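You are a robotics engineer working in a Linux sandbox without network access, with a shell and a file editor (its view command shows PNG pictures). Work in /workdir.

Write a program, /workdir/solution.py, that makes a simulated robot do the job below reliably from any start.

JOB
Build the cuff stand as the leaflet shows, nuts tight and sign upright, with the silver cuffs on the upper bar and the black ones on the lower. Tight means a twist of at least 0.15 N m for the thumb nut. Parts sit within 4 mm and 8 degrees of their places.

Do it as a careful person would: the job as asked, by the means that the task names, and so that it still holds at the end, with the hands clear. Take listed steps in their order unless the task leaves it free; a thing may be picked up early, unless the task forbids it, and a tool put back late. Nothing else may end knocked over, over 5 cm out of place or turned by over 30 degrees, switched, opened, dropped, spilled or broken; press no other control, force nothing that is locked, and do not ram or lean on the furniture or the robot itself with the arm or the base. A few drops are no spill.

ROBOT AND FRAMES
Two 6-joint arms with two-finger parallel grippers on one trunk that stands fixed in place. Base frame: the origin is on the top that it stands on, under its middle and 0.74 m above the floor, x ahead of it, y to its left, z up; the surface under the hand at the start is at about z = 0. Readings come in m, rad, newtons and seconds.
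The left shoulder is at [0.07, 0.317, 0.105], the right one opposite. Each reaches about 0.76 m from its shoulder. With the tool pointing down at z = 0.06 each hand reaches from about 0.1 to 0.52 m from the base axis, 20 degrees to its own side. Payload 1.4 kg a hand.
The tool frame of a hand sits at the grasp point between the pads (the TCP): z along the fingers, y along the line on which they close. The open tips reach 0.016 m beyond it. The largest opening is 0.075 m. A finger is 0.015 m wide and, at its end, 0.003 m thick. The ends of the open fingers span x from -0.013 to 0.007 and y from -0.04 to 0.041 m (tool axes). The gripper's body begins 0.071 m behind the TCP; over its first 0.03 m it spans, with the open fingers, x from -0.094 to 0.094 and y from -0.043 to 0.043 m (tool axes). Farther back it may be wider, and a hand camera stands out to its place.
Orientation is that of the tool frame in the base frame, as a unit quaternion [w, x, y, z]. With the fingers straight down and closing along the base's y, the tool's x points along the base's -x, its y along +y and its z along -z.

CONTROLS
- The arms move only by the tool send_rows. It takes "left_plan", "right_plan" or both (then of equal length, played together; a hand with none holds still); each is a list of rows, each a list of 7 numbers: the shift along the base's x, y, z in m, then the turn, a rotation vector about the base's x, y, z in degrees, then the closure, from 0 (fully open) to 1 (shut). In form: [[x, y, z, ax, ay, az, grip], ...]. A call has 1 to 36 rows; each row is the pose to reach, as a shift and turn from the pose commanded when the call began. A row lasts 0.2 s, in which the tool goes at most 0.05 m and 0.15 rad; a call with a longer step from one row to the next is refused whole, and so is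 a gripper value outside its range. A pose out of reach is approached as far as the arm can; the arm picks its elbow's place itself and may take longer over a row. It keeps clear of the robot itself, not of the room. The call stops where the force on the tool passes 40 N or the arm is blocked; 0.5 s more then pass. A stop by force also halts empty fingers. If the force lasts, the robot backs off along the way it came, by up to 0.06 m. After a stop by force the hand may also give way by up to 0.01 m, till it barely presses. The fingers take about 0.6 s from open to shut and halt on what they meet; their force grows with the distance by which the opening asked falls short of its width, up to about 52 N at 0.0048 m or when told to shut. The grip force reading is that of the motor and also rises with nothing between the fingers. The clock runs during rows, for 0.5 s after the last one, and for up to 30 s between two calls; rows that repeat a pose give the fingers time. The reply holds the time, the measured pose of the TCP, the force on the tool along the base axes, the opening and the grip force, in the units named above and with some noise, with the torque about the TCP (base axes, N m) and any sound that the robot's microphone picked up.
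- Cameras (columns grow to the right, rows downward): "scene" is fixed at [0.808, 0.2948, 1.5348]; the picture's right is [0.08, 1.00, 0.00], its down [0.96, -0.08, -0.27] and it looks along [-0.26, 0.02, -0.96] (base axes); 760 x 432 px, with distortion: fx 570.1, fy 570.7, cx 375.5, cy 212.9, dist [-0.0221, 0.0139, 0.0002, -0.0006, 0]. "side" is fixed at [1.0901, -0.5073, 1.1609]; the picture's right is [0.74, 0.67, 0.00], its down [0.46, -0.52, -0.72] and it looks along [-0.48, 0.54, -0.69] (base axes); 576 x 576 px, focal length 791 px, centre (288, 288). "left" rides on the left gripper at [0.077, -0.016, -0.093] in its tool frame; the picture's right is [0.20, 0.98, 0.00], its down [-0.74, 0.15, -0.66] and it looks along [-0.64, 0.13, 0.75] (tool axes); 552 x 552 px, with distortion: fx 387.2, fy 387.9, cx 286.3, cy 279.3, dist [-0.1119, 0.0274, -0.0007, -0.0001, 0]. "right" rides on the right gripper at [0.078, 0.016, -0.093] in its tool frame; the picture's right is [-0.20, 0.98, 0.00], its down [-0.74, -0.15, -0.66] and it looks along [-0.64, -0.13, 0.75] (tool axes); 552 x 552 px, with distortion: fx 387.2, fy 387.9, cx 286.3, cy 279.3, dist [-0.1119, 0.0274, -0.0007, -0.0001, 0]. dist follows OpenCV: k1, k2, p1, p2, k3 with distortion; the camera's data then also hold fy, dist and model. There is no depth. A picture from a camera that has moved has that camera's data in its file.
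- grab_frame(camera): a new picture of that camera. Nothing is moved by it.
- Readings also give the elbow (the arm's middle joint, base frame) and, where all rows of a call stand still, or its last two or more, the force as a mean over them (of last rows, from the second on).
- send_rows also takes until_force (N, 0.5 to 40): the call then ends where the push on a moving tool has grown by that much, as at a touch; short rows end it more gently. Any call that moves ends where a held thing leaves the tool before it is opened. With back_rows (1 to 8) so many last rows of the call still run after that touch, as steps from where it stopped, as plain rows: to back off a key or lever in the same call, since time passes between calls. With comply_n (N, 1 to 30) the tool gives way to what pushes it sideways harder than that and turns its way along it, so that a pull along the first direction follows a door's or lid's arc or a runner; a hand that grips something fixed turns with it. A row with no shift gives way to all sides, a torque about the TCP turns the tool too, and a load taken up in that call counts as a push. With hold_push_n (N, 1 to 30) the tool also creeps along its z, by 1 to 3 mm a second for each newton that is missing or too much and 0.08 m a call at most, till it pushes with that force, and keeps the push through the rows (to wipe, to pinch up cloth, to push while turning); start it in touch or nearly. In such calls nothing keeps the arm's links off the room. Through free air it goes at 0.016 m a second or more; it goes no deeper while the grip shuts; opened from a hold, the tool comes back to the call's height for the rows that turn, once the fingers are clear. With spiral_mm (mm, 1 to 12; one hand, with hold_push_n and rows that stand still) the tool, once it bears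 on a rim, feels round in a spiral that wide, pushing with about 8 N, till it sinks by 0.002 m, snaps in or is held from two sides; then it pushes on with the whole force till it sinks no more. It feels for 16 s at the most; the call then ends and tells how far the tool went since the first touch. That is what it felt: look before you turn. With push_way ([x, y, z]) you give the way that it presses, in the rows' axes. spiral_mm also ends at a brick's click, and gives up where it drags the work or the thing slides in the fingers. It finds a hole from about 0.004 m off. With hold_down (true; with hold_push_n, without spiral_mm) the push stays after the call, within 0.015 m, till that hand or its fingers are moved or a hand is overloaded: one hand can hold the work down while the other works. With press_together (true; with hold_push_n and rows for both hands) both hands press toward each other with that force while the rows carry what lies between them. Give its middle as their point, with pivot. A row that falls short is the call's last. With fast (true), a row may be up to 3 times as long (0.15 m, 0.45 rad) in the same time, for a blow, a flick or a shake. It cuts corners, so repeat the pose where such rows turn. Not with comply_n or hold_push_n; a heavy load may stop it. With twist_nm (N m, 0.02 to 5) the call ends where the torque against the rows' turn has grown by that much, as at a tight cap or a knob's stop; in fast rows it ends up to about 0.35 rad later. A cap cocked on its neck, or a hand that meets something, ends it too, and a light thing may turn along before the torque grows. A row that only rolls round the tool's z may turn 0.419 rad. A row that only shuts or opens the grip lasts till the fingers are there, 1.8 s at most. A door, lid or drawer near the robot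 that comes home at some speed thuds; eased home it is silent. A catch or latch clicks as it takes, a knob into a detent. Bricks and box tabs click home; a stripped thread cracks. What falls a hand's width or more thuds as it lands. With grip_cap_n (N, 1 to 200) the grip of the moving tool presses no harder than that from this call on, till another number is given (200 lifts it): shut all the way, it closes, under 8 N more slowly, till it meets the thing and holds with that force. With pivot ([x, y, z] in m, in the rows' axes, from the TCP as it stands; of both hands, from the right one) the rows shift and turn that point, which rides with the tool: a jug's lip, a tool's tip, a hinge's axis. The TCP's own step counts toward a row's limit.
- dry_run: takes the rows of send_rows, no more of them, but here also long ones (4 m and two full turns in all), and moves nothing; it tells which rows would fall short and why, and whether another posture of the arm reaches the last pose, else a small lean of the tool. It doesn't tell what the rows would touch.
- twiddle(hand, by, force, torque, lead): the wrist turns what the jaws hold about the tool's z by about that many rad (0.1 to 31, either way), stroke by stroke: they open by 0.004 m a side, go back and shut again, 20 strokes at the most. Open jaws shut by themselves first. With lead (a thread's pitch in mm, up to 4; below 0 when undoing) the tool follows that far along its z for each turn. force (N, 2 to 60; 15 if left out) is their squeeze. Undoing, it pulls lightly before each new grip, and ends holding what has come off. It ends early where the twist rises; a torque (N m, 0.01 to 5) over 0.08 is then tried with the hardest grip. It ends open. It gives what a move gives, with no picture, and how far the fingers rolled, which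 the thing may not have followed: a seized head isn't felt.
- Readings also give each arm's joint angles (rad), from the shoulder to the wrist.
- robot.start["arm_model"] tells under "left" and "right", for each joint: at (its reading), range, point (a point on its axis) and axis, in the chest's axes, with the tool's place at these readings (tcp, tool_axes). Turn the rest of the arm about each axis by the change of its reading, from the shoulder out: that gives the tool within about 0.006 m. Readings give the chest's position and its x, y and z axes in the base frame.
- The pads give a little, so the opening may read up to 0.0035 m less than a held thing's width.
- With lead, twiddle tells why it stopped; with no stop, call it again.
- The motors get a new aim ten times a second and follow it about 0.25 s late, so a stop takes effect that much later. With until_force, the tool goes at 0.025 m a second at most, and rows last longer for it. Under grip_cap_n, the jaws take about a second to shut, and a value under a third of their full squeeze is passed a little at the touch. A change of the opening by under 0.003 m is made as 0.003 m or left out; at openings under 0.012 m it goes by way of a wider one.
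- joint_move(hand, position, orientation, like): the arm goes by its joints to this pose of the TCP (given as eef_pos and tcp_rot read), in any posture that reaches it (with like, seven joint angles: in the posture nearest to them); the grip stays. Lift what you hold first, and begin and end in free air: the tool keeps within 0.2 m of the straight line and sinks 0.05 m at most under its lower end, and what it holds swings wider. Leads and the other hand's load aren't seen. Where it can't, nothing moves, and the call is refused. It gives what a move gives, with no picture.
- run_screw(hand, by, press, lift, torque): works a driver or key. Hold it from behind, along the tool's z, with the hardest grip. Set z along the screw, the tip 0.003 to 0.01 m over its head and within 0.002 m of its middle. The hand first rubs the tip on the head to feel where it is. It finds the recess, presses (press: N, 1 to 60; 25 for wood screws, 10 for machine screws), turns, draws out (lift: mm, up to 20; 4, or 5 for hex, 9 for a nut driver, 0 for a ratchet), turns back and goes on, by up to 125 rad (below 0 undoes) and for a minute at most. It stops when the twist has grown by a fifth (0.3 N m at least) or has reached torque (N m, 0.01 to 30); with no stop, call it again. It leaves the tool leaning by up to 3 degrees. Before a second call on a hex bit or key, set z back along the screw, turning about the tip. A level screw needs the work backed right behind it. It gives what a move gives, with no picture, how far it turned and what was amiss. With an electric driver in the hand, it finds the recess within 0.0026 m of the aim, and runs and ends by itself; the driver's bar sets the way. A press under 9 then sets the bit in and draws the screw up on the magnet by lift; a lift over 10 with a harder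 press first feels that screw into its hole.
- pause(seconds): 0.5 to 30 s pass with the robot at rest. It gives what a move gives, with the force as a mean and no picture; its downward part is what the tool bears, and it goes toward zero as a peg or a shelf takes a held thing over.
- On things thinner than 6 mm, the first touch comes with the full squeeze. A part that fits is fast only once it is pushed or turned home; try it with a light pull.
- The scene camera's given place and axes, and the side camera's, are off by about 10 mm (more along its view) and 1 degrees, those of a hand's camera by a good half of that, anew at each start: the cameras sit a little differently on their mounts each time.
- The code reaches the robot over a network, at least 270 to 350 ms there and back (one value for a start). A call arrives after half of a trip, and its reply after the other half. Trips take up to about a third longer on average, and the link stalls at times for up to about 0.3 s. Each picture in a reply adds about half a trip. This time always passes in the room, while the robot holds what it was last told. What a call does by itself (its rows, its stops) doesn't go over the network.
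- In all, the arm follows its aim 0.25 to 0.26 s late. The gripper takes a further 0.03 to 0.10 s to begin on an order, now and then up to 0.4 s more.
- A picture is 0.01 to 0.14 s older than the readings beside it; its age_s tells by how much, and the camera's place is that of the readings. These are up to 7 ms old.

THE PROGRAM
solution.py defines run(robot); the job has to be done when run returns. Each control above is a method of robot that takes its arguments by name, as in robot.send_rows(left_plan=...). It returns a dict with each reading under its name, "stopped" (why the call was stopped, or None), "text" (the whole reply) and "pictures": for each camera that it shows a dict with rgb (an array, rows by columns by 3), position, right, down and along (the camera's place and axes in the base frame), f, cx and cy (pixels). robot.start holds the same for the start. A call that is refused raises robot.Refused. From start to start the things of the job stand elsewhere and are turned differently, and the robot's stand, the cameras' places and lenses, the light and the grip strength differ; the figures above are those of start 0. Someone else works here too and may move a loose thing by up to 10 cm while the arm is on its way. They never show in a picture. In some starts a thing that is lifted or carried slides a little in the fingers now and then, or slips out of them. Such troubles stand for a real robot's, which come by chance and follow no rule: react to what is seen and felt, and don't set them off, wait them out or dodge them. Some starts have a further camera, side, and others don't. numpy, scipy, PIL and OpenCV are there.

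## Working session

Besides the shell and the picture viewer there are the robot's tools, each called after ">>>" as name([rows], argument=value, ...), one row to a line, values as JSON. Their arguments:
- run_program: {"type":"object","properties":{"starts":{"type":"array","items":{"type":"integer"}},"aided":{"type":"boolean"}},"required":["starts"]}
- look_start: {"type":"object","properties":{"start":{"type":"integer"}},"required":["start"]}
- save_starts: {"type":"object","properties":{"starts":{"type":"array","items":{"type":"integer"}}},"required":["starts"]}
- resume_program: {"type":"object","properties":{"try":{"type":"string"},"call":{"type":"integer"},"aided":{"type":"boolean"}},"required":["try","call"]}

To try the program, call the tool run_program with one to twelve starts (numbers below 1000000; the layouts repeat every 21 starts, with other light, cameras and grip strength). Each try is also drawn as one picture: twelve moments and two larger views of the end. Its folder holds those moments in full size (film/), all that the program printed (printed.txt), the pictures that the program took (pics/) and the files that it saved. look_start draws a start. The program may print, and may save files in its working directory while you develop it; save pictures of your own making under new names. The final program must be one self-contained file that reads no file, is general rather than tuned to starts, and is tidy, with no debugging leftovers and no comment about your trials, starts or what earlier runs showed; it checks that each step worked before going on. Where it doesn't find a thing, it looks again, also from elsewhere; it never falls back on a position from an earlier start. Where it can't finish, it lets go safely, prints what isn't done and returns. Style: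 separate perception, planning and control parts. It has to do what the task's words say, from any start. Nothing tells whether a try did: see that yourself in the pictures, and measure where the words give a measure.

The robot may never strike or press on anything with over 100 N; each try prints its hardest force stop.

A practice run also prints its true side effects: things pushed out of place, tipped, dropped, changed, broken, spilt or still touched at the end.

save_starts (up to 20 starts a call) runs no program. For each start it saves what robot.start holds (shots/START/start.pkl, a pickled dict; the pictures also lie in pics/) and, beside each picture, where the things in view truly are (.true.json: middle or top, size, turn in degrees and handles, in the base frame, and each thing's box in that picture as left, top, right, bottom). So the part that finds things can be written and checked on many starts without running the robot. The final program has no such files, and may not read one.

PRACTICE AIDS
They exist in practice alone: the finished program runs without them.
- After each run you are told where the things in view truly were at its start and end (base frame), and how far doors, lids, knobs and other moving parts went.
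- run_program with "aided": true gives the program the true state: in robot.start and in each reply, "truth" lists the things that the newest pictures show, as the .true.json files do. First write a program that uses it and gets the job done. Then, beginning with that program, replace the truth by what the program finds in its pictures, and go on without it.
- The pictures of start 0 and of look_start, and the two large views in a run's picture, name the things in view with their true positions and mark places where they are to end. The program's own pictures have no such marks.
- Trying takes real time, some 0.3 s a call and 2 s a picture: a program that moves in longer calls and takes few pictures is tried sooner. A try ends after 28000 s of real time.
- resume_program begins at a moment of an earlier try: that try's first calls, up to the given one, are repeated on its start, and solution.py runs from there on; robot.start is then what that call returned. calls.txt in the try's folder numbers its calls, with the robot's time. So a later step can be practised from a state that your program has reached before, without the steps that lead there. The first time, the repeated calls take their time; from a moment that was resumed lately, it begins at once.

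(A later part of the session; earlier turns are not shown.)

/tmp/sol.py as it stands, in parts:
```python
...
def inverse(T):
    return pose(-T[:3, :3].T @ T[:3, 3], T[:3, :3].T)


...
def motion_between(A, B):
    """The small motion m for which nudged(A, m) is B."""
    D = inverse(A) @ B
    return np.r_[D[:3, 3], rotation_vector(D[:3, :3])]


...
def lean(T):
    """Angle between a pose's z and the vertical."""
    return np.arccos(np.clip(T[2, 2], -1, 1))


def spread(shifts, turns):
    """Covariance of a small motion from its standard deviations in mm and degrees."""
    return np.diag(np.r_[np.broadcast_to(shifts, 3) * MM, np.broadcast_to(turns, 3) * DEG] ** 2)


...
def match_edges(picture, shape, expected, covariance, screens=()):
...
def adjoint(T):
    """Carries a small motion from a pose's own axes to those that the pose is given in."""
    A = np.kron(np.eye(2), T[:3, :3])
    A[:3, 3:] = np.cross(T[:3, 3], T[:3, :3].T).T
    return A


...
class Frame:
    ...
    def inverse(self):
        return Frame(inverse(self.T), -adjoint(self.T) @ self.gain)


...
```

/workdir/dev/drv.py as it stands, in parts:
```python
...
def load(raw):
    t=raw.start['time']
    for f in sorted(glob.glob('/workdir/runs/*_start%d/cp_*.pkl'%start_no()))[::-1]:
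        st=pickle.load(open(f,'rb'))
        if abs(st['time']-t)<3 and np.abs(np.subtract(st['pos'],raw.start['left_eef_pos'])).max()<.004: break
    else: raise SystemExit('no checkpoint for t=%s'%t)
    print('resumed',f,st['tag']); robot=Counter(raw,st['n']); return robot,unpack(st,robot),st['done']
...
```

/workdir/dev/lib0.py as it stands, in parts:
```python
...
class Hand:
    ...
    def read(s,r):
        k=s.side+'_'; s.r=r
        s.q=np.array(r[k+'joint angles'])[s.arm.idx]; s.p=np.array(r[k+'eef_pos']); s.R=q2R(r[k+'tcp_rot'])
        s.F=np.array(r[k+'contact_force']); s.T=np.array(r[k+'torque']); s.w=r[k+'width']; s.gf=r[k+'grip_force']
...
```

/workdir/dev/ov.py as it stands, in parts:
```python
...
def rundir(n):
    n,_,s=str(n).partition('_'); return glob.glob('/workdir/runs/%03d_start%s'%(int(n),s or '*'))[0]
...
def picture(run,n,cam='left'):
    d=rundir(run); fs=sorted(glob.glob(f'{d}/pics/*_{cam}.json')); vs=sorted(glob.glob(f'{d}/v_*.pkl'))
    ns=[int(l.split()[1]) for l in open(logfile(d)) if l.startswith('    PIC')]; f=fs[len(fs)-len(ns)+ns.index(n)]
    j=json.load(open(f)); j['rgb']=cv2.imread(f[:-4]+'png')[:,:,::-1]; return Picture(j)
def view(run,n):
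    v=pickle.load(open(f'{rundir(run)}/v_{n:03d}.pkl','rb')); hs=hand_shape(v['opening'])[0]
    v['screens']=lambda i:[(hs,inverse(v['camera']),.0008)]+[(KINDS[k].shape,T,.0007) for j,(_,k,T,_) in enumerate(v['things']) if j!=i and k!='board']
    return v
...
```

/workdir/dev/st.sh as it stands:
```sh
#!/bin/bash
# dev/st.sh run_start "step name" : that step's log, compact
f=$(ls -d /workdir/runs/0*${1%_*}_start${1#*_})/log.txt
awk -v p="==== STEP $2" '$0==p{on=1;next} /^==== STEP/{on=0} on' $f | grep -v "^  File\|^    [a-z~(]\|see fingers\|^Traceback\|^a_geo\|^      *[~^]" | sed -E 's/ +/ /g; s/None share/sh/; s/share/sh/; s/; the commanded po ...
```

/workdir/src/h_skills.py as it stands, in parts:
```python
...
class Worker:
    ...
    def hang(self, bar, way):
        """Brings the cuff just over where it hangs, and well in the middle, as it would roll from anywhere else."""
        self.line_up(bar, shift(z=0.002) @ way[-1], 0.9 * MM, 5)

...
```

```bash
cd /workdir && dev/st.sh 37_55 "second silver cuff" | grep -v "see base\|see tall" | head -90
```

```text
direct inf
detour 4.155889520611509
 > 18 rows t 1065.6 [-3.1 -2.5 -1.7] [-0.1 -1. 2. -0.9 -0.1 -0.3] F [-8.5, -8.4, -1.9] T [-0.02, 0.02, -0.04] w 0.0739 0.0
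 PIC 446
 see silver cuff True sh 0.92 n 205 off [-1.7 4.1 -0.3 0.1 0.1 -0.3] sd [2.5 1.9 1.1 0.3 0.3 1.7]
 > 4 rows t 1069.4 [-1.2 -0.7 0.5] [0. -1. 2. -1.7 0.3 0.2] F [-4.9, -7.7, -1.6] T [0.03, -0.02, 0.05] w 0.0739 0.2
 > 2 rows t 1070.6 [-0.1 0.3 0.4] [-0. -0.1 0.2 -0.2 0.1 0.1] F [-5.5, -7.9, -1.0] T [0.08, -0.05, 0.08] w 0.0739 0.2
 > 4 rows t 1072.3 [0.4 -0. 1.1] [0. 0. -0.2 0.2 0. 0.2] F [-9.1, -12.1, -1.9] T [0.11, -0.07, 0.1] w 0.0739 0.0
 > 2 rows t 1074.1 [-0.3 -0.5 0.1] [0.1 0.2 -0.6 0.7 0.2 0.] F [-7.1, -9.2, 0.5] T [0.11, -0.01, 0.01] w 0.065 24.5
 > 5 rows t 1075.9 [0.3 0.4 3.8] [0. -0.3 -0.1 -0.1 0.1 -0.2] F [2.3, 1.6, 0.3] T [0.04, -0.03, 0.08] w 0.065 24.5
 PIC 452
 see silver cuff True sh 0.88 n 139 off [-2.4 -0.9 2. 0. -0.4 0.3] sd [1.6 0.6 1.1 1. 0.7 0.9]
 > 29 rows t 1084.0 [-0.8 -0.9 0.9] [0.3 -0.5 0.5 -0.7 0.4 1.] F [0.2, 0.0, 2.8] T [0.1, 0.1, 0.06] w 0.065 23.8
 PIC 455
 see silver cuff True sh 0.80 n 139 off [-0.9 -0.3 0.7 -0.1 -0.1 0.5] sd [1. 0.4 0.7 0.8 0.7 0.8]
 > 4 rows t 1087.5 [0.2 -0.2 0.5] [0.2 -0.2 0.2 -0.4 0.4 0.6] F [0.9, 0.3, 2.4] T [0.08, 0.09, -0.03] w 0.065 24.3
 > 3 rows t 1088.9 [0.3 0.4 0.6] [0. -0.3 0.3 -0.5 0.3 0.4] F [1.6, -0.8, 2.8] T [0.12, 0.11, 0.04] w 0.065 24.7
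 > 2 rows t 1090.1 [-0.8 -0.6 -0.8] [0.2 -0.3 0.7 -0.9 0.2 0.5] F [1.0, -0.1, -0.1] T [-0.01, 0.0, 0.0] w 0.0739 0.1
 > 5 rows t 1091.9 [-0.5 -0.9 -3.] [0.3 0. 0.6 -0.9 0.4 0.6] F [1.2, -1.9, -2.5] T [0.04, -0.03, 0.06] w 0.0739 0.0
 PIC 460
 see silver cuff True sh 0.68 n 213 off [-1.6 0.4 0.2 0. 0. 1.3] sd [3.3 3.6 0.7 0.4 0.3 3.]
direct 1.3600735783085758
 > 25 rows t 1099.7 [-2.7 -1.6 0.3] [0.4 -0.7 0.9 -0.8 0.1 0.7] F [-0.3, 0.8, 2.0] T [0.08, 0.0, 0.04] w 0.0739 0.1
 PIC 463
 see silver cuff True sh 0.91 n 187 off [2.1 -0.9 0.1 -0.1 0.1 0.2] sd [1.7 1.3 0.7 0.3 0.3 1.3]
 > 4 rows t 1103.5 [-1.6 -0.3 0.5] [0.1 -0.5 0.6 -0.3 -0.2 -0.] F [0.2, 0.3, 1.5] T [0.01, 0.01, -0.07] w 0.0739 0.0
 > 2 rows t 1104.7 [-1.2 0.2 -0.3] [-0. -0.3 0.4 -0.2 -0.3 -0.] F [-4.3, 1.9, -1.0] T [0.02, 0.02, -0.04] w 0.0739 0.0
 > 4 rows t 1106.3 [0.4 0.1 0.3] [-0.2 -0.2 0.2 -0.3 -0.4 -0.3] F [0.5, 1.1, 1.6] T [-0.02, 0.06, -0.08] w 0.0739 0.1
 > 2 rows t 1107.9 [1.2 -0. -0.2] [-0.1 0.2 -0.2 -0.1 -0.2 -0.1] F [1.6, -0.6, 1.8] T [-0.01, 0.09, 0.0] w 0.0653 23.8
 > 5 rows t 1109.8 [0.7 -1.7 -2.3] [0.1 0.4 -0. -0.4 -0.1 -0.1] F [0.0, -0.7, -3.7] T [-0.04, -0.04, -0.04] w 0.0653 23.9
 PIC 469
 see silver cuff True sh 0.88 n 198 off [1.1 -0.3 0.4 -0.6 0.4 -0.] sd [1.3 0.5 0.8 1. 0.7 0.9]
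 > 28 rows t 1117.8 [-0.4 0.8 1.9] [-0. -0.4 0. -0.3 0.3 0.2] F [-2.1, -0.5, 1.7] T [0.05, -0.02, 0.04] w 0.0644 25.0
 PIC 472
 see bar True sh 0.64 n 105 off [2.3 -1.7 -0. 0.5 0.7 -0.8] sd [3. 3. 0.4 1. 1. 1.4]
 see silver cuff True sh 0.61 n 197 off [0.2 0.1 -0.9 0.1 -0.1 0.1] sd [0.9 0.4 0.6 0.8 0.6 0.8]
 > 3 rows t 1122.0 [-1.2 -2.1 -0.3] [-0. -0.5 0.4 0.1 -0.2 0.1] F [-1.3, 0.3, 0.1] T [-0.07, 0.04, -0.06] w 0.0644 24.6
 > 2 rows t 1123.3 [0.5 -0.5 -0.5] [0. 0.1 -0. 0.1 -0.2 -0.] F [-2.9, -1.3, -3.5] T [-0.1, -0.02, -0.05] w 0.0644 24.4
 PIC 475
 see bar True sh 0.74 n 79 off [0.4 0.1 0. -0.1 0.1 0.] sd [1. 0.7 0.4 0.3 0.3 0.4]
 see silver cuff True sh 0.64 n 196 off [0.1 0.1 -0.8 0. -0.3 -0.1] sd [0.7 0.4 0.6 0.8 0.6 0.7]
off [0.75 -0.05 -1.07] [-0.28 -0.11 -0.14]
 > 6 rows t 1127.4 [-0.7 0.1 -1.5] [-0.2 -0.1 0.3 -0.1 -0.2 -0.2] F [-3.1, -2.6, -4.9] T [-0.07, 0.02, -0.04] w 0.0644 25.0
 PIC 477
 see bar True sh 0.90 n 43 off [0.7 0.7 0.3 -0.1 0.1 0.2] sd [1.1 0.9 0.6 0.3 0.4 0.4]
 see silver cuff True sh 0.71 n 157 off [0.1 0.1 -0.8 -0. -0.6 -0.2] sd [0.7 0.4 0.5 0.8 0.6 0.7]
off [-0.94 0.22 -2.01] [-0.02 -0.14 -0.33]
 > 5 rows t 1130.8 [-0.1 -0.3 -0.5] [0.2 -0. 0.1 0. 0.3 -0.2] F [-3.8, -1.2, -3.5] T [0.01, 0.02, -0.03] w 0.0641 23.0
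 > 3 rows t 1132.3 [0.9 0.5 0.8] [0.2 0. -0.1 -0.1 0.4 -0.2] F [3.1, 2.5, 4.8] T [-0.06, 0.04, -0.07] w 0.0641 22.7
 > 2 rows t 1133.5 [0.4 1.2 0.9] [-0.1 0. -0.1 -0.1 0.2 -0.] F [2.1, 1.2, 4.8] T [-0.01, 0.01, -0.06] w 0.0641 23.2
 > 2 rows t 1134.8 [0.1 0.8 0.9] [-0. -0.1 -0.1 -0.1 0.2 0.] F [3.4, 1.3, 5.3] T [-0.03, 0.06, -0.02] w 0.0641 23.5
 PIC 482
 see bar True sh 0.71 n 154 off [-3.2 1.1 -0.1 -0.2 -0.8 0.4] sd [1.1 0.9 0.6 0.3 0.4 0.5]
 see silver cuff True sh 0.56 n 116 off [0. -0.1 -0.4 -0. -0.1 0.1] sd [0.6 0.4 0.5 0.8 0.6 0.6]
off [2.89 0.93 1.37] [0.51 0.78 -0.35]
 > 3 rows t 1138.1 [0.7 1.1 0.8] [0. -0.2 0.1 -0.5 0.2 -0.1] F [2.9, 1.3, 6.2] T [-0.06, 0.08, 0.01] w 0.0641 23.1
 > 2 rows t 1139.3 [0.6 1.3 0.6] [-0.1 0. -0. -0.3 0. -0.] F [-1.3, -1.9, 1.5] T [0.01, -0.03, 0.03] w 0.0641 23.2
 > 2 rows t 1140.5 [0.4 0.7 0.6] [-0.1 -0.2 0.1 -0.4 -0. -0.1] F [1.8, 1.2, 4.3] T [0.02, 0.04, 0.06] w 0.0641 23.2
 PIC 486
 see bar True sh 0.75 n 156 off [-3. 0.9 -0.2 -0.2 -0.8 0.1] sd [0.8 0.8 0.5 0.3 0.3 0.3]
 see silver cuff True sh 0.56 n 118 off [0. 0. -0.5 0. -0. 0.1] sd [0.6 0.4 0.5 0.8 0.6 0.6]
off [2.86 0.88 1.37] [0.62 0.55 -0.08]
 > 2 rows t 1143.6 [1.1 0.6 0.9] [0.1 -0. -0.1 -0.3 0.2 0.2] F [-0.6, 0.7, 5.7] T [-0.1, 0.1, -0.06] w 0.0641 23.0
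 > 2 rows t 1144.8 [-0. 0.9 0.6] [-0.2 -0.3 0.2 -0.4 -0.2 0.] F [-1.2, -1.3, 1.9] T [-0.04, -0.01, 0.03] w 0.0641 23.0
 > 2 rows t 1146.1 [0.3 -0. 0.6] [0. -0.2 0.2 -0.3 0. 0.1] F [-2.0, -2.2, -0.3] T [0.02, -0.05, 0.05] w 0.0641 23.2
 PIC 490
 see bar True sh 0.70 n 156 off [-2.7 0.7 -0. -0.1 -0.9 0.6] sd [0.8 0.8 0.4 0.3 0.3 0.3]
 see silver cuff True sh 0.56 n 118 off [-0. 0.1 -0.5 0. -0. 0.1] sd [0.6 0.3 0.5 0.8 0.6 0.6]
off [3.04 0.88 1.24] [0.43 0.46 -0.54]
 > 3 rows t 1149.4 [0.6 0.1 1.2] [0.2 -0.3 0.1 -0.3 0.4 -0.1] F [1.7, 1.0, 8.0] T [-0.05, 0.07, 0.09] w 0.0641 23.2
 > 2 rows t 1150.6 [0.1 0.7 0.9] [-0.1 -0.2 0.1 -0.3 0.1 -0.1] F [1.7, 0.6, 6.4] T [0.01, 0.0, 0.04] w 0.0641 23.5
 > 2 rows t 1151.9 [1.1 0.8 0.9] [0. 0.3 -0.5 0.1 0.1 -0.] F [-2.1, -2.5, 0.4] T [0.05, -0.02, 0.0] w 0.0641 23.1
 PIC 494
 see bar True sh 0.73 n 156 off [-2.6 1.9 -0.1 -0.4 -0.6 0.8] sd [0.8 0.8 0.5 0.3 0.3 0.3]
 see silver cuff True sh 0.57 n 118 off [-0. 0. -0.5 0. -0. 0.] sd [0.6 0.3 0.4 0.8 0.7 0.6]
off [3.14 0.9 1.14] [0.46 0.69 -0.69]
 > 3 rows t 1155.1 [1.3 0. 0.7] [0.2 0.1 -0.2 -0.1 0.2 -0.1] F [2.0, -0.5, 9.3] T [-0.05, 0.09, 0.05] w 0.0641 23.0
 > 2 rows t 1156.3 [0.7 0.8 0.7] [-0. 0.1 -0.1 -0.1 0.1 -0.] F [2.0, -0.3, 9.1] T [-0.01, 0.11, 0.04] w 0.0641 23.1
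 > 2 rows t 1157.5 [0.9 0.8 0.5] [0. 0.1 -0.1 -0.2 0.1 -0.] F [1.0, 0.1, 9.9] T [-0.11, 0.05, 0.04] w 0.0641 23.5
 PIC 498
 see bar True sh 0.74 n 157 off [-2.9 1.7 -0.2 -0.4 -0.8 0.6] sd [0.7 0.8 0.4 0.3 0.2 0.3]
 see silver cuff True sh 0.56 n 110 off [0.1 -0.1 -0.4 0. -0.1 -0.1] sd [0.6 0.3 0.4 0.8 0.7 0.6]
off [3.32 0.97 1.02] [0.75 0.6 -0.56]
 > 2 rows t 1160.4 [-3.5 -3.5 -5.] [-0.1 0.4 0.3 1.1 -0.5 -0.1] F [-2.6, -2.1, -4.9] T [0.1, -0.05, 0.0] w 0.0742 0.1
 > 5 rows t 1162.2 [-4.1 -3.8 -5.5] [-0.3 0.4 0.3 1.3 -0.7 0.4] F [-0.8, -2.4, -4.2] T [0.04, -0.05, 0.07] w 0.0742 0.0
 PIC 501
 see bar True sh 0.71 n 181 off [8.5 -4.1 -0. 1.3 2.8 0.4] sd [1.5 1.5 0.4 0.5 0.5 0.7]
 see silver cuff True sh 0.76 n 151 off [1.5 -1.3 1.4 -0.3 0.8 -1.2] sd [2. 1.5 0.7 4. 2. 2.]
fitted [1.28 -0.85 0.41 -0.19 0.98 -0.64]
 > 1 rows t 1165.3 [-4.1 -3.5 -5.] [-0.3 0.3 0.3 1.2 -0.7 0.3] F [0.0, -1.8, -2.9] T [0.02, -0.03, 0.02] w 0.0742 0.1
```

```bash
cd /workdir/dev && cat > t25.py <<'E'
"""cuff history per placing step: grasp roll/tilt, widths, truth tilt at each picture"""
from aid import *
import glob,re
from i_job import *
for d in sorted(sum((glob.glob('/workdir/runs/%s*'%a) for a in sys.argv[1:]),[])):
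    if not os.path.exists(d+'/log.txt'): continue
    L=open(d+'/log.txt').read().split('==== STEP ')
    for sec in L:
        name=sec.split('\n')[0]
        if not name.endswith('cuff'): continue
        pics=[int(x) for x in re.findall(r'    PIC (\d+)',sec)]; rows=[]
        for n in pics:
            try: v=pickle.load(open(d+'/v_%03d.pkl'%n,'rb'))
            except: continue
            tool=inverse(v['camera'])
            c=[(np.linalg.norm((v['camera']@T)[:3,3]),T) for nm,k,T,r in v['things'] if name.split()[1] in nm and 'cuff' in nm]
            dist,T=min(c,key=lambda p:p[0]); W=v['world']@T; H=v['camera']@T
            held=dist<.02 and v['opening']<.067
            tr=[t for t in v['truth'] if name.split()[1] in t['name'] and 'cuff' in t['name']]
            if not tr: continue
            t=min(tr,key=lambda t:np.linalg.norm(t['centre']-W[:3,3]))
            G=inverse(H); roll=np.degrees(np.arctan(G[2,1]/G[1,1])); pitch=np.degrees(np.arcsin(G[0,2]))
            extra=''
            if held and W[2,3]>.1:
                B=min([x for x in v['truth'] if x['name']=='velvet bar'] or [None],key=lambda x:0 if x is None else abs(x['centre'][2]-W[2,3]))
                bb=min([v['world']@T2 for nm,k,T2,r in v['things'] if nm=='bar'],key=lambda B:abs(B[2,3]-W[2,3]))
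                if B: extra=(t['centre'][2]-B['centre'][2]-.0014-(W[2,3]-bb[2,3]))*1000
            rows.append((held,W[2,3]>.1,t['tilt'],v['opening']*1000,roll,pitch,extra,np.degrees(lean(W))))
        if not rows: continue
        last=max([i for i,r in enumerate(rows) if r[0]] or [0]); first=last
        while first>0 and rows[first-1][0]: first-=1
        print(d[-2:],name[:3],name.split()[1][:3],'roll %3.0f pitch %3.0f'%rows[first][4:6],'w %.1f>%.1f'%(rows[first][3],rows[last][3]),'tilt',*[r[2] for r in rows[first:last+1]],'|',*[r[2] for r in rows[last+1:]],'  dz',*['%.0f'%r[6] for r in rows[first:last+1] if r[6]!=''])
E
python3 t25.py 036 037
```

```text
44 fir sil roll   7 pitch  25 w 64.9>64.9 tilt 1 1 0 1 0 1 0 | 1   dz -0 -0 -1 -0 -1 -1
44 sec sil roll  21 pitch  22 w 64.4>64.4 tilt 0 0 1 1 0 | 2   dz -2 -1 -1 -1
44 fir bla roll -24 pitch -16 w 64.2>63.9 tilt 0 1 1 1 1 | 6   dz -3 -3 -2 -2
44 sec bla roll  16 pitch  45 w 65.1>64.6 tilt 1 3 3 3 3 | 6   dz -1 -1 0 0
45 fir sil roll -11 pitch -19 w 65.4>65.4 tilt 0 1 1 0 0 0 | 1   dz -0 -1 0 -0 -0
45 sec sil roll -17 pitch -15 w 65.0>65.0 tilt 0 1 1 1 1 1 | 0   dz -1 -1 -1 -1 -1
45 fir bla roll  21 pitch  15 w 64.6>64.6 tilt 0 0 0 1 1 0 | 2   dz -1 -1 -1 -1 -0
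45 sec bla roll  22 pitch -11 w 64.4>63.6 tilt 0 3 4 4 4 4 3 3 3 | 6   dz -4 -5 -4 -4 -3 -4 -4 -3
46 fir sil roll  20 pitch  22 w 64.8>64.8 tilt 0 0 0 0 0 | 1   dz -0 -1 -1 -1
46 sec sil roll  20 pitch  12 w 64.8>64.8 tilt 0 0 0 0 0 0 | 1   dz -1 -1 -1 -0 0
46 fir bla roll -18 pitch  -3 w 65.0>65.0 tilt 0 1 0 1 0 | 1   dz -0 -1 -1 -1
46 sec bla roll -21 pitch   1 w 64.8>64.8 tilt 0 0 1 1 1 | 0   dz -1 -0 -0 -0
47 fir sil roll  12 pitch -27 w 65.4>65.4 tilt 0 0 0 0 0 0 | 0   dz -1 -1 -1 -0 -1
47 sec sil roll  -2 pitch  26 w 64.2>64.2 tilt 0 1 0 1 1 1 1 1 1 | 1   dz -0 -0 0 -0 0 -1 -0 0
47 fir bla roll  22 pitch  -7 w 64.2>64.2 tilt 1 1 2 2 1 0 0 0 | 2   dz 1 0 1 0 1 0 0
47 sec bla roll -21 pitch  10 w 64.5>64.5 tilt 0 1 1 1 1 | 0   dz -1 -1 -1 -1
48 fir sil roll -14 pitch -23 w 65.1>65.1 tilt 0 0 0 0 0 0 | 1   dz -1 -2 -1 -1 -1
48 sec sil roll   8 pitch  34 w 65.1>65.1 tilt 0 0 1 0 0 0 0 0 | 1   dz 0 -0 -1 0 -0 -0 -1
48 fir bla roll  19 pitch  21 w 64.7>64.7 tilt 0 1 0 0 0 | 0   dz -1 -1 -1 0
48 sec bla roll -24 pitch  -2 w 64.4>64.4 tilt 1 0 1 1 0 0 0 0 0 | 3   dz 0 -0 -0 -0 0 -0 0 0
49 fir sil roll  18 pitch  19 w 65.2>65.2 tilt 0 0 0 0 0 1 | 1   dz -1 -1 -0 -1 -0
49 sec sil roll  13 pitch  33 w 65.2>65.2 tilt 0 0 2 1 1 0 | 1   dz -1 -2 -2 -0 -0
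49 fir bla roll -19 pitch -17 w 65.0>65.0 tilt 0 1 1 1 1 0 | 1   dz -0 -0 -1 -1 -1
49 sec bla roll  17 pitch  23 w 65.0>65.0 tilt 0 1 1 1 1 1 1 | 0   dz -1 -1 -1 -1 -0 -1
50 fir sil roll -18 pitch  23 w 64.8>64.8 tilt 1 0 1 1 0 1 | 2   dz 0 1 1 -0 0
50 sec sil roll -24 pitch  17 w 64.0>64.0 tilt 0 1 0 0 1 | 0   dz -0 -1 -1 -1
50 fir bla roll -17 pitch  38 w 64.8>64.8 tilt 17 2 2 2 2 2 | 2   dz 0 1 0 0 -0
50 sec bla roll  19 pitch -23 w 64.8>63.6 tilt 0 4 5 7 7 7 7 7 7 7 | 6   dz -2 -2 -0 -0 0 -0 -1 -1 -1
51 fir sil roll  10 pitch  20 w 65.3>65.3 tilt 0 1 0 0 0 0 | 1   dz -1 -1 -0 -1 -1
51 sec sil roll -22 pitch -14 w 64.6>64.6 tilt 0 1 1 1 1 1 | 1   dz -1 -0 -0 -0 0
51 fir bla roll -24 pitch -17 w 64.4>63.8 tilt 0 2 2 2 2 | 4   dz -3 -3 -3 -1
51 sec bla roll -23 pitch   3 w 64.2>64.2 tilt 0 1 1 1 1 1 | 3   dz 0 1 1 1 1
53 fir sil roll  -5 pitch -24 w 64.6>64.6 tilt 0 3 1 0 0 0 1 1 1 | 1   dz -1 -1 -1 -1 -1 -1 -1 -1
53 sec sil roll -18 pitch  -8 w 64.5>64.5 tilt 169 163 163 163 163 163 | 159   dz -4 -5 -4 -4 -3
53 fir bla roll -15 pitch -11 w 65.3>65.3 tilt 0 1 1 0 0 | 2   dz -1 -1 -1 -1
53 sec bla roll -25 pitch   0 w 64.2>64.2 tilt 0 1 0 0 0 | 4   dz -1 -1 -0 -1
54 fir sil roll  12 pitch  25 w 65.3>65.3 tilt 0 1 1 0 1 1 1 | 1   dz -0 -1 -0 -1 -0 -0
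54 sec sil roll -20 pitch  -8 w 64.7>64.7 tilt 0 0 0 0 1 0 0 1 1 | 2   dz -1 -1 -1 -1 -0 -1 -1 -1
54 fir bla roll -19 pitch  -3 w 64.7>64.7 tilt 0 0 0 0 0 0 0 0 0 | 4   dz -0 -1 -1 -0 -0 -0 -0 -0
54 sec bla roll  20 pitch  -4 w 64.8>64.8 tilt 0 1 1 1 1 0 0 0 0 | 4   dz -1 -1 -1 -1 -0 -1 -1 -1
55 fir sil roll -19 pitch -21 w 65.0>65.0 tilt 0 1 0 0 0 | 1   dz -1 -1 -1 -0
55 sec sil roll  15 pitch  19 w 65.3>64.1 tilt 0 6 6 6 8 8 9 9 10 | 13   dz -2 -2 -2 -3 -3 -3 -2 -2
55 fir bla roll -21 pitch -18 w 64.4>64.1 tilt 0 2 3 3 3 3 3 3 3 | 6   dz -2 -3 -2 -1 -1 -1 -1 -1
55 sec bla roll -25 pitch   3 w 64.1>63.5 tilt 0 1 1 2 3 4 3 3 3 3 | 2   dz -1 -1 -2 -1 -1 -0 -1 -0 -1
56 fir sil roll  13 pitch  24 w 65.3>65.3 tilt 0 1 1 0 0 0 0 1 1 | 1   dz 1 -0 0 -0 -0 0 -0 1
56 sec sil roll  16 pitch  17 w 65.3>65.3 tilt 0 1 2 2 2 2 2 1 1 | 1   dz -1 -2 -1 -0 -1 -1 -1 -1
56 fir bla roll -19 pitch -15 w 65.0>64.3 tilt 0 2 3 4 4 | 3   dz -2 -2 -2 -1
56 sec bla roll -23 pitch  19 w 64.3>64.3 tilt 0 1 1 0 0 0 0 0 0 0 | 0   dz -1 0 -0 -0 -0 -0 -0 1 1
```

```bash
cd /workdir/dev && cat > t26.py <<'E'
"""in-hand cuff matches: tight and wide, at the approach picture"""
from ov import *
import re
from i_job import *
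np.set_printoptions(precision=1,suppress=True)
for run,step in [('37_45','second black'),('37_51','first black'),('37_55','second silver'),('37_56','first black'),('37_50','second black'),('37_55','first black'),('36_44','first black'),('37_46','first black'),('37_47','first silver'),('37_54','second black'),('37_49','second silver')]:
    d=rundir(run); sec=[s for s in open(d+'/log.txt').read().split('==== STEP ') if s.startswith(step)][0]
    got=[]
    for n in [int(x) for x in re.findall(r'    PIC (\d+)',sec)]:
        v=view(run,n); i=min([i for i,t in enumerate(v['things']) if 'cuff' in t[0]],key=lambda i:np.linalg.norm((v['camera']@v['things'][i][2])[:3,3]))
        T=v['things'][i][2]; H=v['camera']@T
        if np.linalg.norm(H[:3,3])<.02 and v['opening']<.067: got.append((n,v,i,T,H))
        elif got and got[-1][1]['world'][2,3]>0 and (got[-1][1]['world']@got[-1][3])[2,3]<.1: got=[]
    for n,v,i,T,H in got[:3]:
        A=adjoint(inverse(H)); P=picture(run,n); out=[]
        for cov in (spread(.8,.8),A@spread((4,.3,4),(1,6,1))@A.T+spread(.8,.8)):
            m=match_edges(P,BLACK_CUFF.shape,T,cov,v['screens'](i)); off=motion_between(T,m.T)
            out.append('sh %.2f off %s %s'%(m.share,off[:3]*1000,off[3:]/DEG))
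        print(run,step[:10],n,*out,'sd',np.sqrt(np.diag(np.linalg.inv(m.information+np.linalg.inv(cov))))[:3]*1000)
E
python3 t26.py
```

```text
37_45 second bla 572 sh 0.80 off [-0.2 -0.1  0. ] [-0.1  0.1  0.2] sh 0.80 off [-0.3 -0.1  0.2] [-0.1  0.2  0.2] sd [0.5 0.5 0.7]
37_45 second bla 575 sh 0.50 off [-0.5  0.  -0.3] [-0.   0.  -0.3] sh 0.64 off [-0.1  0.9 -3.3] [-0.5 -0.1 -0. ] sd [0.6 0.6 0.9]
37_45 second bla 577 sh 0.49 off [-0.3  0.1 -0.1] [-0.  -0.  -0.2] sh 0.61 off [-0.1  0.6 -2.9] [-0.8 -0.4 -0. ] sd [0.6 0.6 0.9]
37_51 first blac 511 sh 0.74 off [-0.   0.1  0.2] [0.2 0.2 0.4] sh 0.84 off [0.6 0.4 1. ] [ 0.5 -1.9  1.7] sd [0.9 0.4 0.5]
37_51 first blac 514 sh 0.76 off [ 0.3 -0.  -0.6] [ 0.2 -0.5  0. ] sh 0.89 off [ 0.9 -0.5 -1.1] [ 0.8 -2.1  1.3] sd [0.9 0.4 0.5]
37_51 first blac 516 sh 0.79 off [ 0.2 -0.1 -0.5] [ 0.1 -0.5 -0. ] sh 0.87 off [ 0.6 -0.6 -1. ] [ 0.2 -2.   1.1] sd [1.  0.4 0.5]
37_55 second sil 469 sh 0.87 off [ 0.3 -0.2  0.2] [-0.3  0.3  0. ] sh 0.88 off [ 0.6 -0.1  0.1] [-0.4  0.6  0.1] sd [0.8 0.3 0.5]
37_55 second sil 472 sh 0.61 off [ 0.  -0.  -0.6] [ 0.  -0.1  0. ] sh 0.63 off [ 0.6  0.2 -1.1] [ 0.1 -0.7  0. ] sd [1.  0.4 0.6]
37_55 second sil 475 sh 0.64 off [ 0.   0.  -0.6] [ 0.  -0.3 -0.1] sh 0.65 off [ 0.5  0.2 -0.9] [ 0.  -0.9 -0.1] sd [1.  0.4 0.6]
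37_56 first blac 564 sh 0.79 off [-0.2  0.4  0.6] [ 0.4 -0.3  0.1] sh 0.81 off [0.  0.4 0.9] [ 0.6 -0.4  0.1] sd [0.8 0.3 0.5]
37_56 first blac 567 sh 0.74 off [ 0.4 -0.1 -0.4] [ 0.1 -0.   0.1] sh 0.75 off [ 0.5 -0.1 -0.4] [ 0.2 -0.1  0.1] sd [0.9 0.4 0.6]
37_56 first blac 571 sh 0.75 off [ 0.3 -0.1 -0.3] [ 0.  0. -0.] sh 0.76 off [ 0.5 -0.  -0.2] [ 0.1  0.  -0.1] sd [0.9 0.4 0.6]
37_50 second bla 482 sh 0.81 off [-0.  -0.   0.1] [-0.1 -0.2 -0.2] sh 0.84 off [-0.  -0.   0.2] [-0.1 -1.2 -0.5] sd [0.8 0.3 0.4]
37_50 second bla 485 sh 0.82 off [ 0.3  0.3 -0.8] [ 0. -0.  0.] sh 0.84 off [ 1.3  0.3 -0.7] [ 0.1 -0.3 -0.2] sd [1.1 0.2 0.4]
37_50 second bla 487 sh 0.83 off [ 0.2  0.2 -0.6] [ 0. -0. -0.] sh 0.83 off [ 0.8  0.1 -0.6] [ 0.1 -0.2 -0.1] sd [1.1 0.2 0.4]
37_55 first blac 511 sh 0.78 off [-0.   0.2  0.3] [ 0.2 -0.1  0. ] sh 0.78 off [0.3 0.3 0.6] [ 0.4 -0.3 -0. ] sd [0.9 0.4 0.6]
37_55 first blac 514 sh 0.78 off [ 0.3 -0.  -0.6] [ 0.2 -0.4  0.3] sh 0.81 off [ 0.6 -0.  -0.8] [ 0.7 -1.2  0.8] sd [1.  0.4 0.5]
37_55 first blac 516 sh 0.84 off [ 0.1 -0.1 -0.5] [ 0.1 -0.3  0.2] sh 0.81 off [-0.  -0.2 -0.7] [ 0.2 -1.   0.5] sd [1.  0.4 0.5]
36_44 first blac 539 sh 0.86 off [0.2 0.2 0.2] [-0.  -0.2  0.3] sh 0.88 off [0.9 0.4 0.5] [ 0.  -0.5  0.4] sd [0.9 0.4 0.4]
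36_44 first blac 542 sh 0.65 off [ 0.6 -0.2 -0.9] [ 0.2 -0.1  0.2] sh 0.70 off [ 1.  -0.6 -1.5] [0.4 0.2 0. ] sd [1.  0.5 0.5]
36_44 first blac 545 sh 0.66 off [ 0.5 -0.6 -0.9] [-0.   0.2 -0.3] sh 0.67 off [ 0.8 -0.8 -1.1] [-0.   0.2 -0.4] sd [1.1 0.4 0.5]
37_46 first blac 631 sh 0.70 off [-0.2  0.2  0.4] [ 0.3 -0.1  0.1] sh 0.72 off [0.3 0.2 0.8] [ 0.6 -0.5  0.1] sd [0.9 0.5 0.7]
37_46 first blac 634 sh 0.69 off [-0.1  0.2  0.2] [ 0.2 -0.2  0.1] sh 0.71 off [0.5 0.2 0.8] [ 0.5 -0.5  0.2] sd [0.9 0.4 0.7]
37_46 first blac 636 sh 0.70 off [-0.1  0.1  0.3] [ 0.2 -0.1  0. ] sh 0.71 off [0.4 0.1 0.6] [ 0.3 -0.4  0.1] sd [1.  0.4 0.6]
37_47 first silv 449 sh 0.83 off [0.1 0.1 0.2] [-0.  -0.1 -0.1] sh 0.83 off [0.3 0.1 0.3] [-0.1 -0.2 -0.1] sd [0.8 0.2 0.4]
37_47 first silv 452 sh 0.81 off [0.1 0.2 0.2] [-0.1 -0.1 -0.2] sh 0.82 off [0.3 0.2 0.3] [-0.2 -0.2 -0.3] sd [0.9 0.3 0.4]
37_47 first silv 455 sh 0.74 off [0.1 0.1 0.2] [-0.  -0.1 -0.2] sh 0.75 off [0.2 0.1 0.2] [-0.1 -0.3 -0.4] sd [0.9 0.3 0.4]
37_54 second bla 532 sh 0.80 off [ 0.4 -0.4  0.5] [-0.3  0.2  0.1] sh 0.83 off [ 0.3 -0.5  0.7] [-0.5  0.4  0.1] sd [0.5 0.4 0.6]
37_54 second bla 535 sh 0.76 off [ 0.2 -0.4  0.5] [-0.2 -0.   0. ] sh 0.79 off [-0.  -0.6  0.9] [-0.4  0.  -0.1] sd [0.5 0.4 0.6]
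37_54 second bla 537 sh 0.76 off [ 0.2 -0.4  0.4] [-0.2 -0.   0. ] sh 0.78 off [-0.  -0.5  0.8] [-0.3 -0.1 -0.1] sd [0.5 0.4 0.6]
37_49 second sil 468 sh 0.91 off [-0.2 -0.2  0.3] [ 0.2  0.1 -0. ] sh 0.92 off [-0.8 -0.2  0.4] [0.2 0.  0. ] sd [0.8 0.2 0.3]
37_49 second sil 471 sh 0.69 off [-0.3 -0.1  0.1] [-0.1  0.1  0.2] sh 0.70 off [-0.7 -0.2  0.3] [-0.2 -0.   0.3] sd [0.9 0.3 0.5]
37_49 second sil 474 sh 0.72 off [-0.2 -0.1  0.2] [-0.2  0.1  0.1] sh 0.72 off [-0.8 -0.2  0.4] [-0.2 -0.3  0.1] sd [0.8 0.3 0.4]
```

```bash
cd /workdir
dev/st.sh 37_52 "finding the parts" | grep "holder\|board\|sign" | head -50; cat dev/t15.py; ls runs/037_start52/pics | head -5
```

```text
 find board 0.33 [0.33 0.4] 91
 find sign's holder 0.41 [0.17 0.79] 0
 see sign's holder False sh 0.26 n 132 off [9.1 17.3 0.2 0. -0. -0.2] sd [6.8 9.7 1.6 0.4 0.4 8.]
 see sign's holder False sh 0.48 n 155 off [25.4 16.8 7. 27.8 0.7 -0.] sd [6.8 9.7 1.7 0.4 0.4 8.]
 find sign's holder 0.36 [0.21 0.75] 0
 see sign's holder False sh 0.00 n 0 off [0. 0. 0. 0. 0. 0.] sd [5.7 7.9 1.3 0.4 0.4 8.]
 see sign's holder False sh 0.40 n 83 off [-5.5 8.7 0.6 0.1 0. -0.3] sd [5.7 7.9 1.3 0.4 0.4 8.]
 find sign's holder 0.32 [0.36 0.75] 10
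 see sign's holder False sh 0.26 n 74 off [10.8 -14.7 15.7 -20.4 16.2 33.] sd [6.5 6.9 1.3 0.4 0.4 8.]
 see sign's holder False sh 0.29 n 107 off [8.2 8.7 0.5 0.1 -0. -9.1] sd [6.5 6.9 1.3 0.4 0.4 8.]
 find sign's holder 0.21 [0.45 0.52] 0
 see sign's holder False sh 0.57 n 83 off [29.2 -12.9 20.1 0.8 5.1 0.7] sd [5.9 5.7 1. 0.3 0.4 8.]
 see sign's holder False sh 0.11 n 146 off [-22.5 -9.9 -0.5 -0. 0.2 0.1] sd [5.9 5.7 1. 0.3 0.4 8.]
 find sign's holder 0.36 [0.34 0.76] 60
 see sign's holder False sh 0.17 n 135 off [19.4 -11.1 6.9 -18. 10.7 4.] sd [8.1 4.9 1.2 0.4 0.3 8.]
 see sign's holder False sh 0.25 n 96 off [14.9 5.2 0.5 -0.1 -0.1 29.2] sd [8.1 4.9 1.3 0.4 0.3 8.]
finding the parts: a sign's holder is nowhere to be found
 find sign's holder 0.32 [0.22 0.77] 60
 find sign's holder 0.40 [0.14 0.75] 0
 see sign's holder False sh 0.27 n 105 off [8.5 10.4 0.4 0. -0. 0.1] sd [5.3 7.9 1.5 0.4 0.4 8.]
 see sign's holder False sh 0.20 n 81 off [8.9 22.9 0.7 0.1 0. -0.] sd [5.3 7.9 1.4 0.4 0.4 8.]
 find sign's holder 0.22 [0.45 0.6] 0
 find sign's holder 0.55 [0.3 0.77] 170
 see sign's holder True sh 0.78 n 88 off [3.4 -10.7 8.5 -33. 1.2 8.1] sd [4.6 4.8 1.3 0.3 0.4 8.]
 see sign False sh 0.05 n 120 off [5. 0.3 9.3 -0.2 10. -1.4] sd [4.2 1.9 7.4 2.1 12.2 1.9]
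 see sign's holder False sh 0.47 n 148 off [0. -3.2 7.5 -1.3 -18.1 2.4] sd [3. 2.1 7.3 0.7 12.2 1.8]
 find sign's holder 0.37 [0.24 0.76] 70
 see sign's holder False sh 0.35 n 82 off [8.8 -7.1 0.1 -0.1 -0. 19.2] sd [8. 4.9 1.2 0.4 0.3 8.]
 see sign's holder False sh 0.37 n 111 off [22.2 6.9 0.9 -0. -0.1 19.] sd [8. 4.9 1.3 0.4 0.3 8.]
 find sign's holder 0.35 [0.45 0.25] 170
 see sign's holder False sh 0.32 n 137 off [-24.9 -8.7 -0.5 7.9 -34.6 7.7] sd [5.6 4.9 1. 0.3 0.3 8.]
 see sign's holder False sh 0.28 n 158 off [-43.1 -3.5 10. -5. 1.2 11.5] sd [5.6 4.9 1. 0.3 0.3 8.]
 find sign's holder 0.23 [0.45 0.62] 10
 see sign's holder False sh 0.23 n 99 off [-16.5 -4.1 -6.7 6.8 14.6 -3.8] sd [6.5 5.9 1.1 0.3 0.3 8.]
 see sign's holder False sh 0.17 n 90 off [6.6 0.6 0.1 0. -0. -8.6] sd [6.5 5.9 1.1 0.3 0.3 8.]
 find sign's holder 0.30 [0.26 0.77] 60
 see sign's holder False sh 0.13 n 115 off [6.6 2.3 0.2 -0. -0. 9.6] sd [8.1 5. 1.2 0.4 0.3 8.]
 see sign's holder False sh 0.14 n 129 off [-1.8 8.5 2.1 -13. -7.4 13.5] sd [8.1 5. 1.3 0.4 0.3 8.]
finding the parts: a sign's holder is nowhere to be found
 find sign's holder 0.40 [0.17 0.76] 70
 see sign's holder False sh 0.41 n 111 off [-37.6 -2.6 -5. 1. -7.3 17.4] sd [8.1 5. 1.4 0.4 0.3 8.]
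 see sign's holder False sh 0.36 n 125 off [-44.3 -2.3 -0.8 0. 0.1 20.6] sd [8.1 4.9 1.4 0.4 0.3 8.]
 find sign's holder 0.38 [0.14 0.75] 0
 see sign's holder False sh 0.54 n 124 off [19.5 -12. 0.5 0. 0.1 0.2] sd [5.3 7.8 1.3 0.3 0.4 8.]
 see sign's holder True sh 0.63 n 159 off [16.8 -12.3 1. -2.4 6.9 0.1] sd [5.3 7.8 1.3 0.3 0.4 8.]
 see sign False sh 0.03 n 100 off [-0.8 -0.2 2.1 0.4 -0.1 0.] sd [2.5 0.8 6.4 2.2 1.2 0.6]
 find sign's holder 0.33 [0.14 0.76] 0
 find sign's holder 0.38 [0.45 0.68] 0
 see sign's holder False sh 0.32 n 147 off [29.4 -0.3 5. 0.3 10.1 0.6] sd [7.5 4.3 1.2 0.3 0.3 8.]
 see sign's holder False sh 0.35 n 83 off [-12.9 10.5 7.1 -3.3 41.4 -8.2] sd [7.5 4.3 1.2 0.3 0.3 8.]
import os; os.environ['OMP_NUM_THREADS']=os.environ['OPENBLAS_NUM_THREADS']='1'
import sys; sys.path[:0]=['/workdir/src','/workdir/dev']
import e3_finding; from e3_finding import *
from truth import start,things
import time
def read_pose(reply, side='left'): return pose(reply[f'{side}_eef_pos'], Rotation.from_quat(np.roll(reply[f'{side}_tcp_rot'], -1)).as_matrix())
for s in map(int,sys.argv[1:]):
    class R: pass
    r=R(); d=r.start=start(s); t0=time.time(); arm=Arm(d['arm_model']['left'],np.array(d['chest position'])); b=Belief(arm,arm.backward(read_pose(d)),read_pose(d,'right')); F=[]
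    e3_finding.note_find=lambda n,f:F.append((n,f)); sc=Scout(r,b); pic=Picture(d['pictures']['scene']); sc.search(pic,b.scene); o='%2d'%s; B=F[0][1].T
    for n,f in F:
        o+=' %s %.0f'%(n[:3],f.score*100)
        if 'holder' in n: o+=str(np.round((inverse(B)@f.T)[:2,3]*1000-[70,-95]).astype(int))+'%.0f'%(heading(f.T[:3,0])/DEG); 
    v=sc.overview(pic,b.scene,[x for x in b.things() if x is not b.board]); o+=' /%.0f'%(100*v.find(HOLDER,B,[]).score)
    print(o,'%.0fs'%(time.time()-t0),flush=True)
000_left.json
000_left.png
000_right.json
000_right.png
000_scene.json
```

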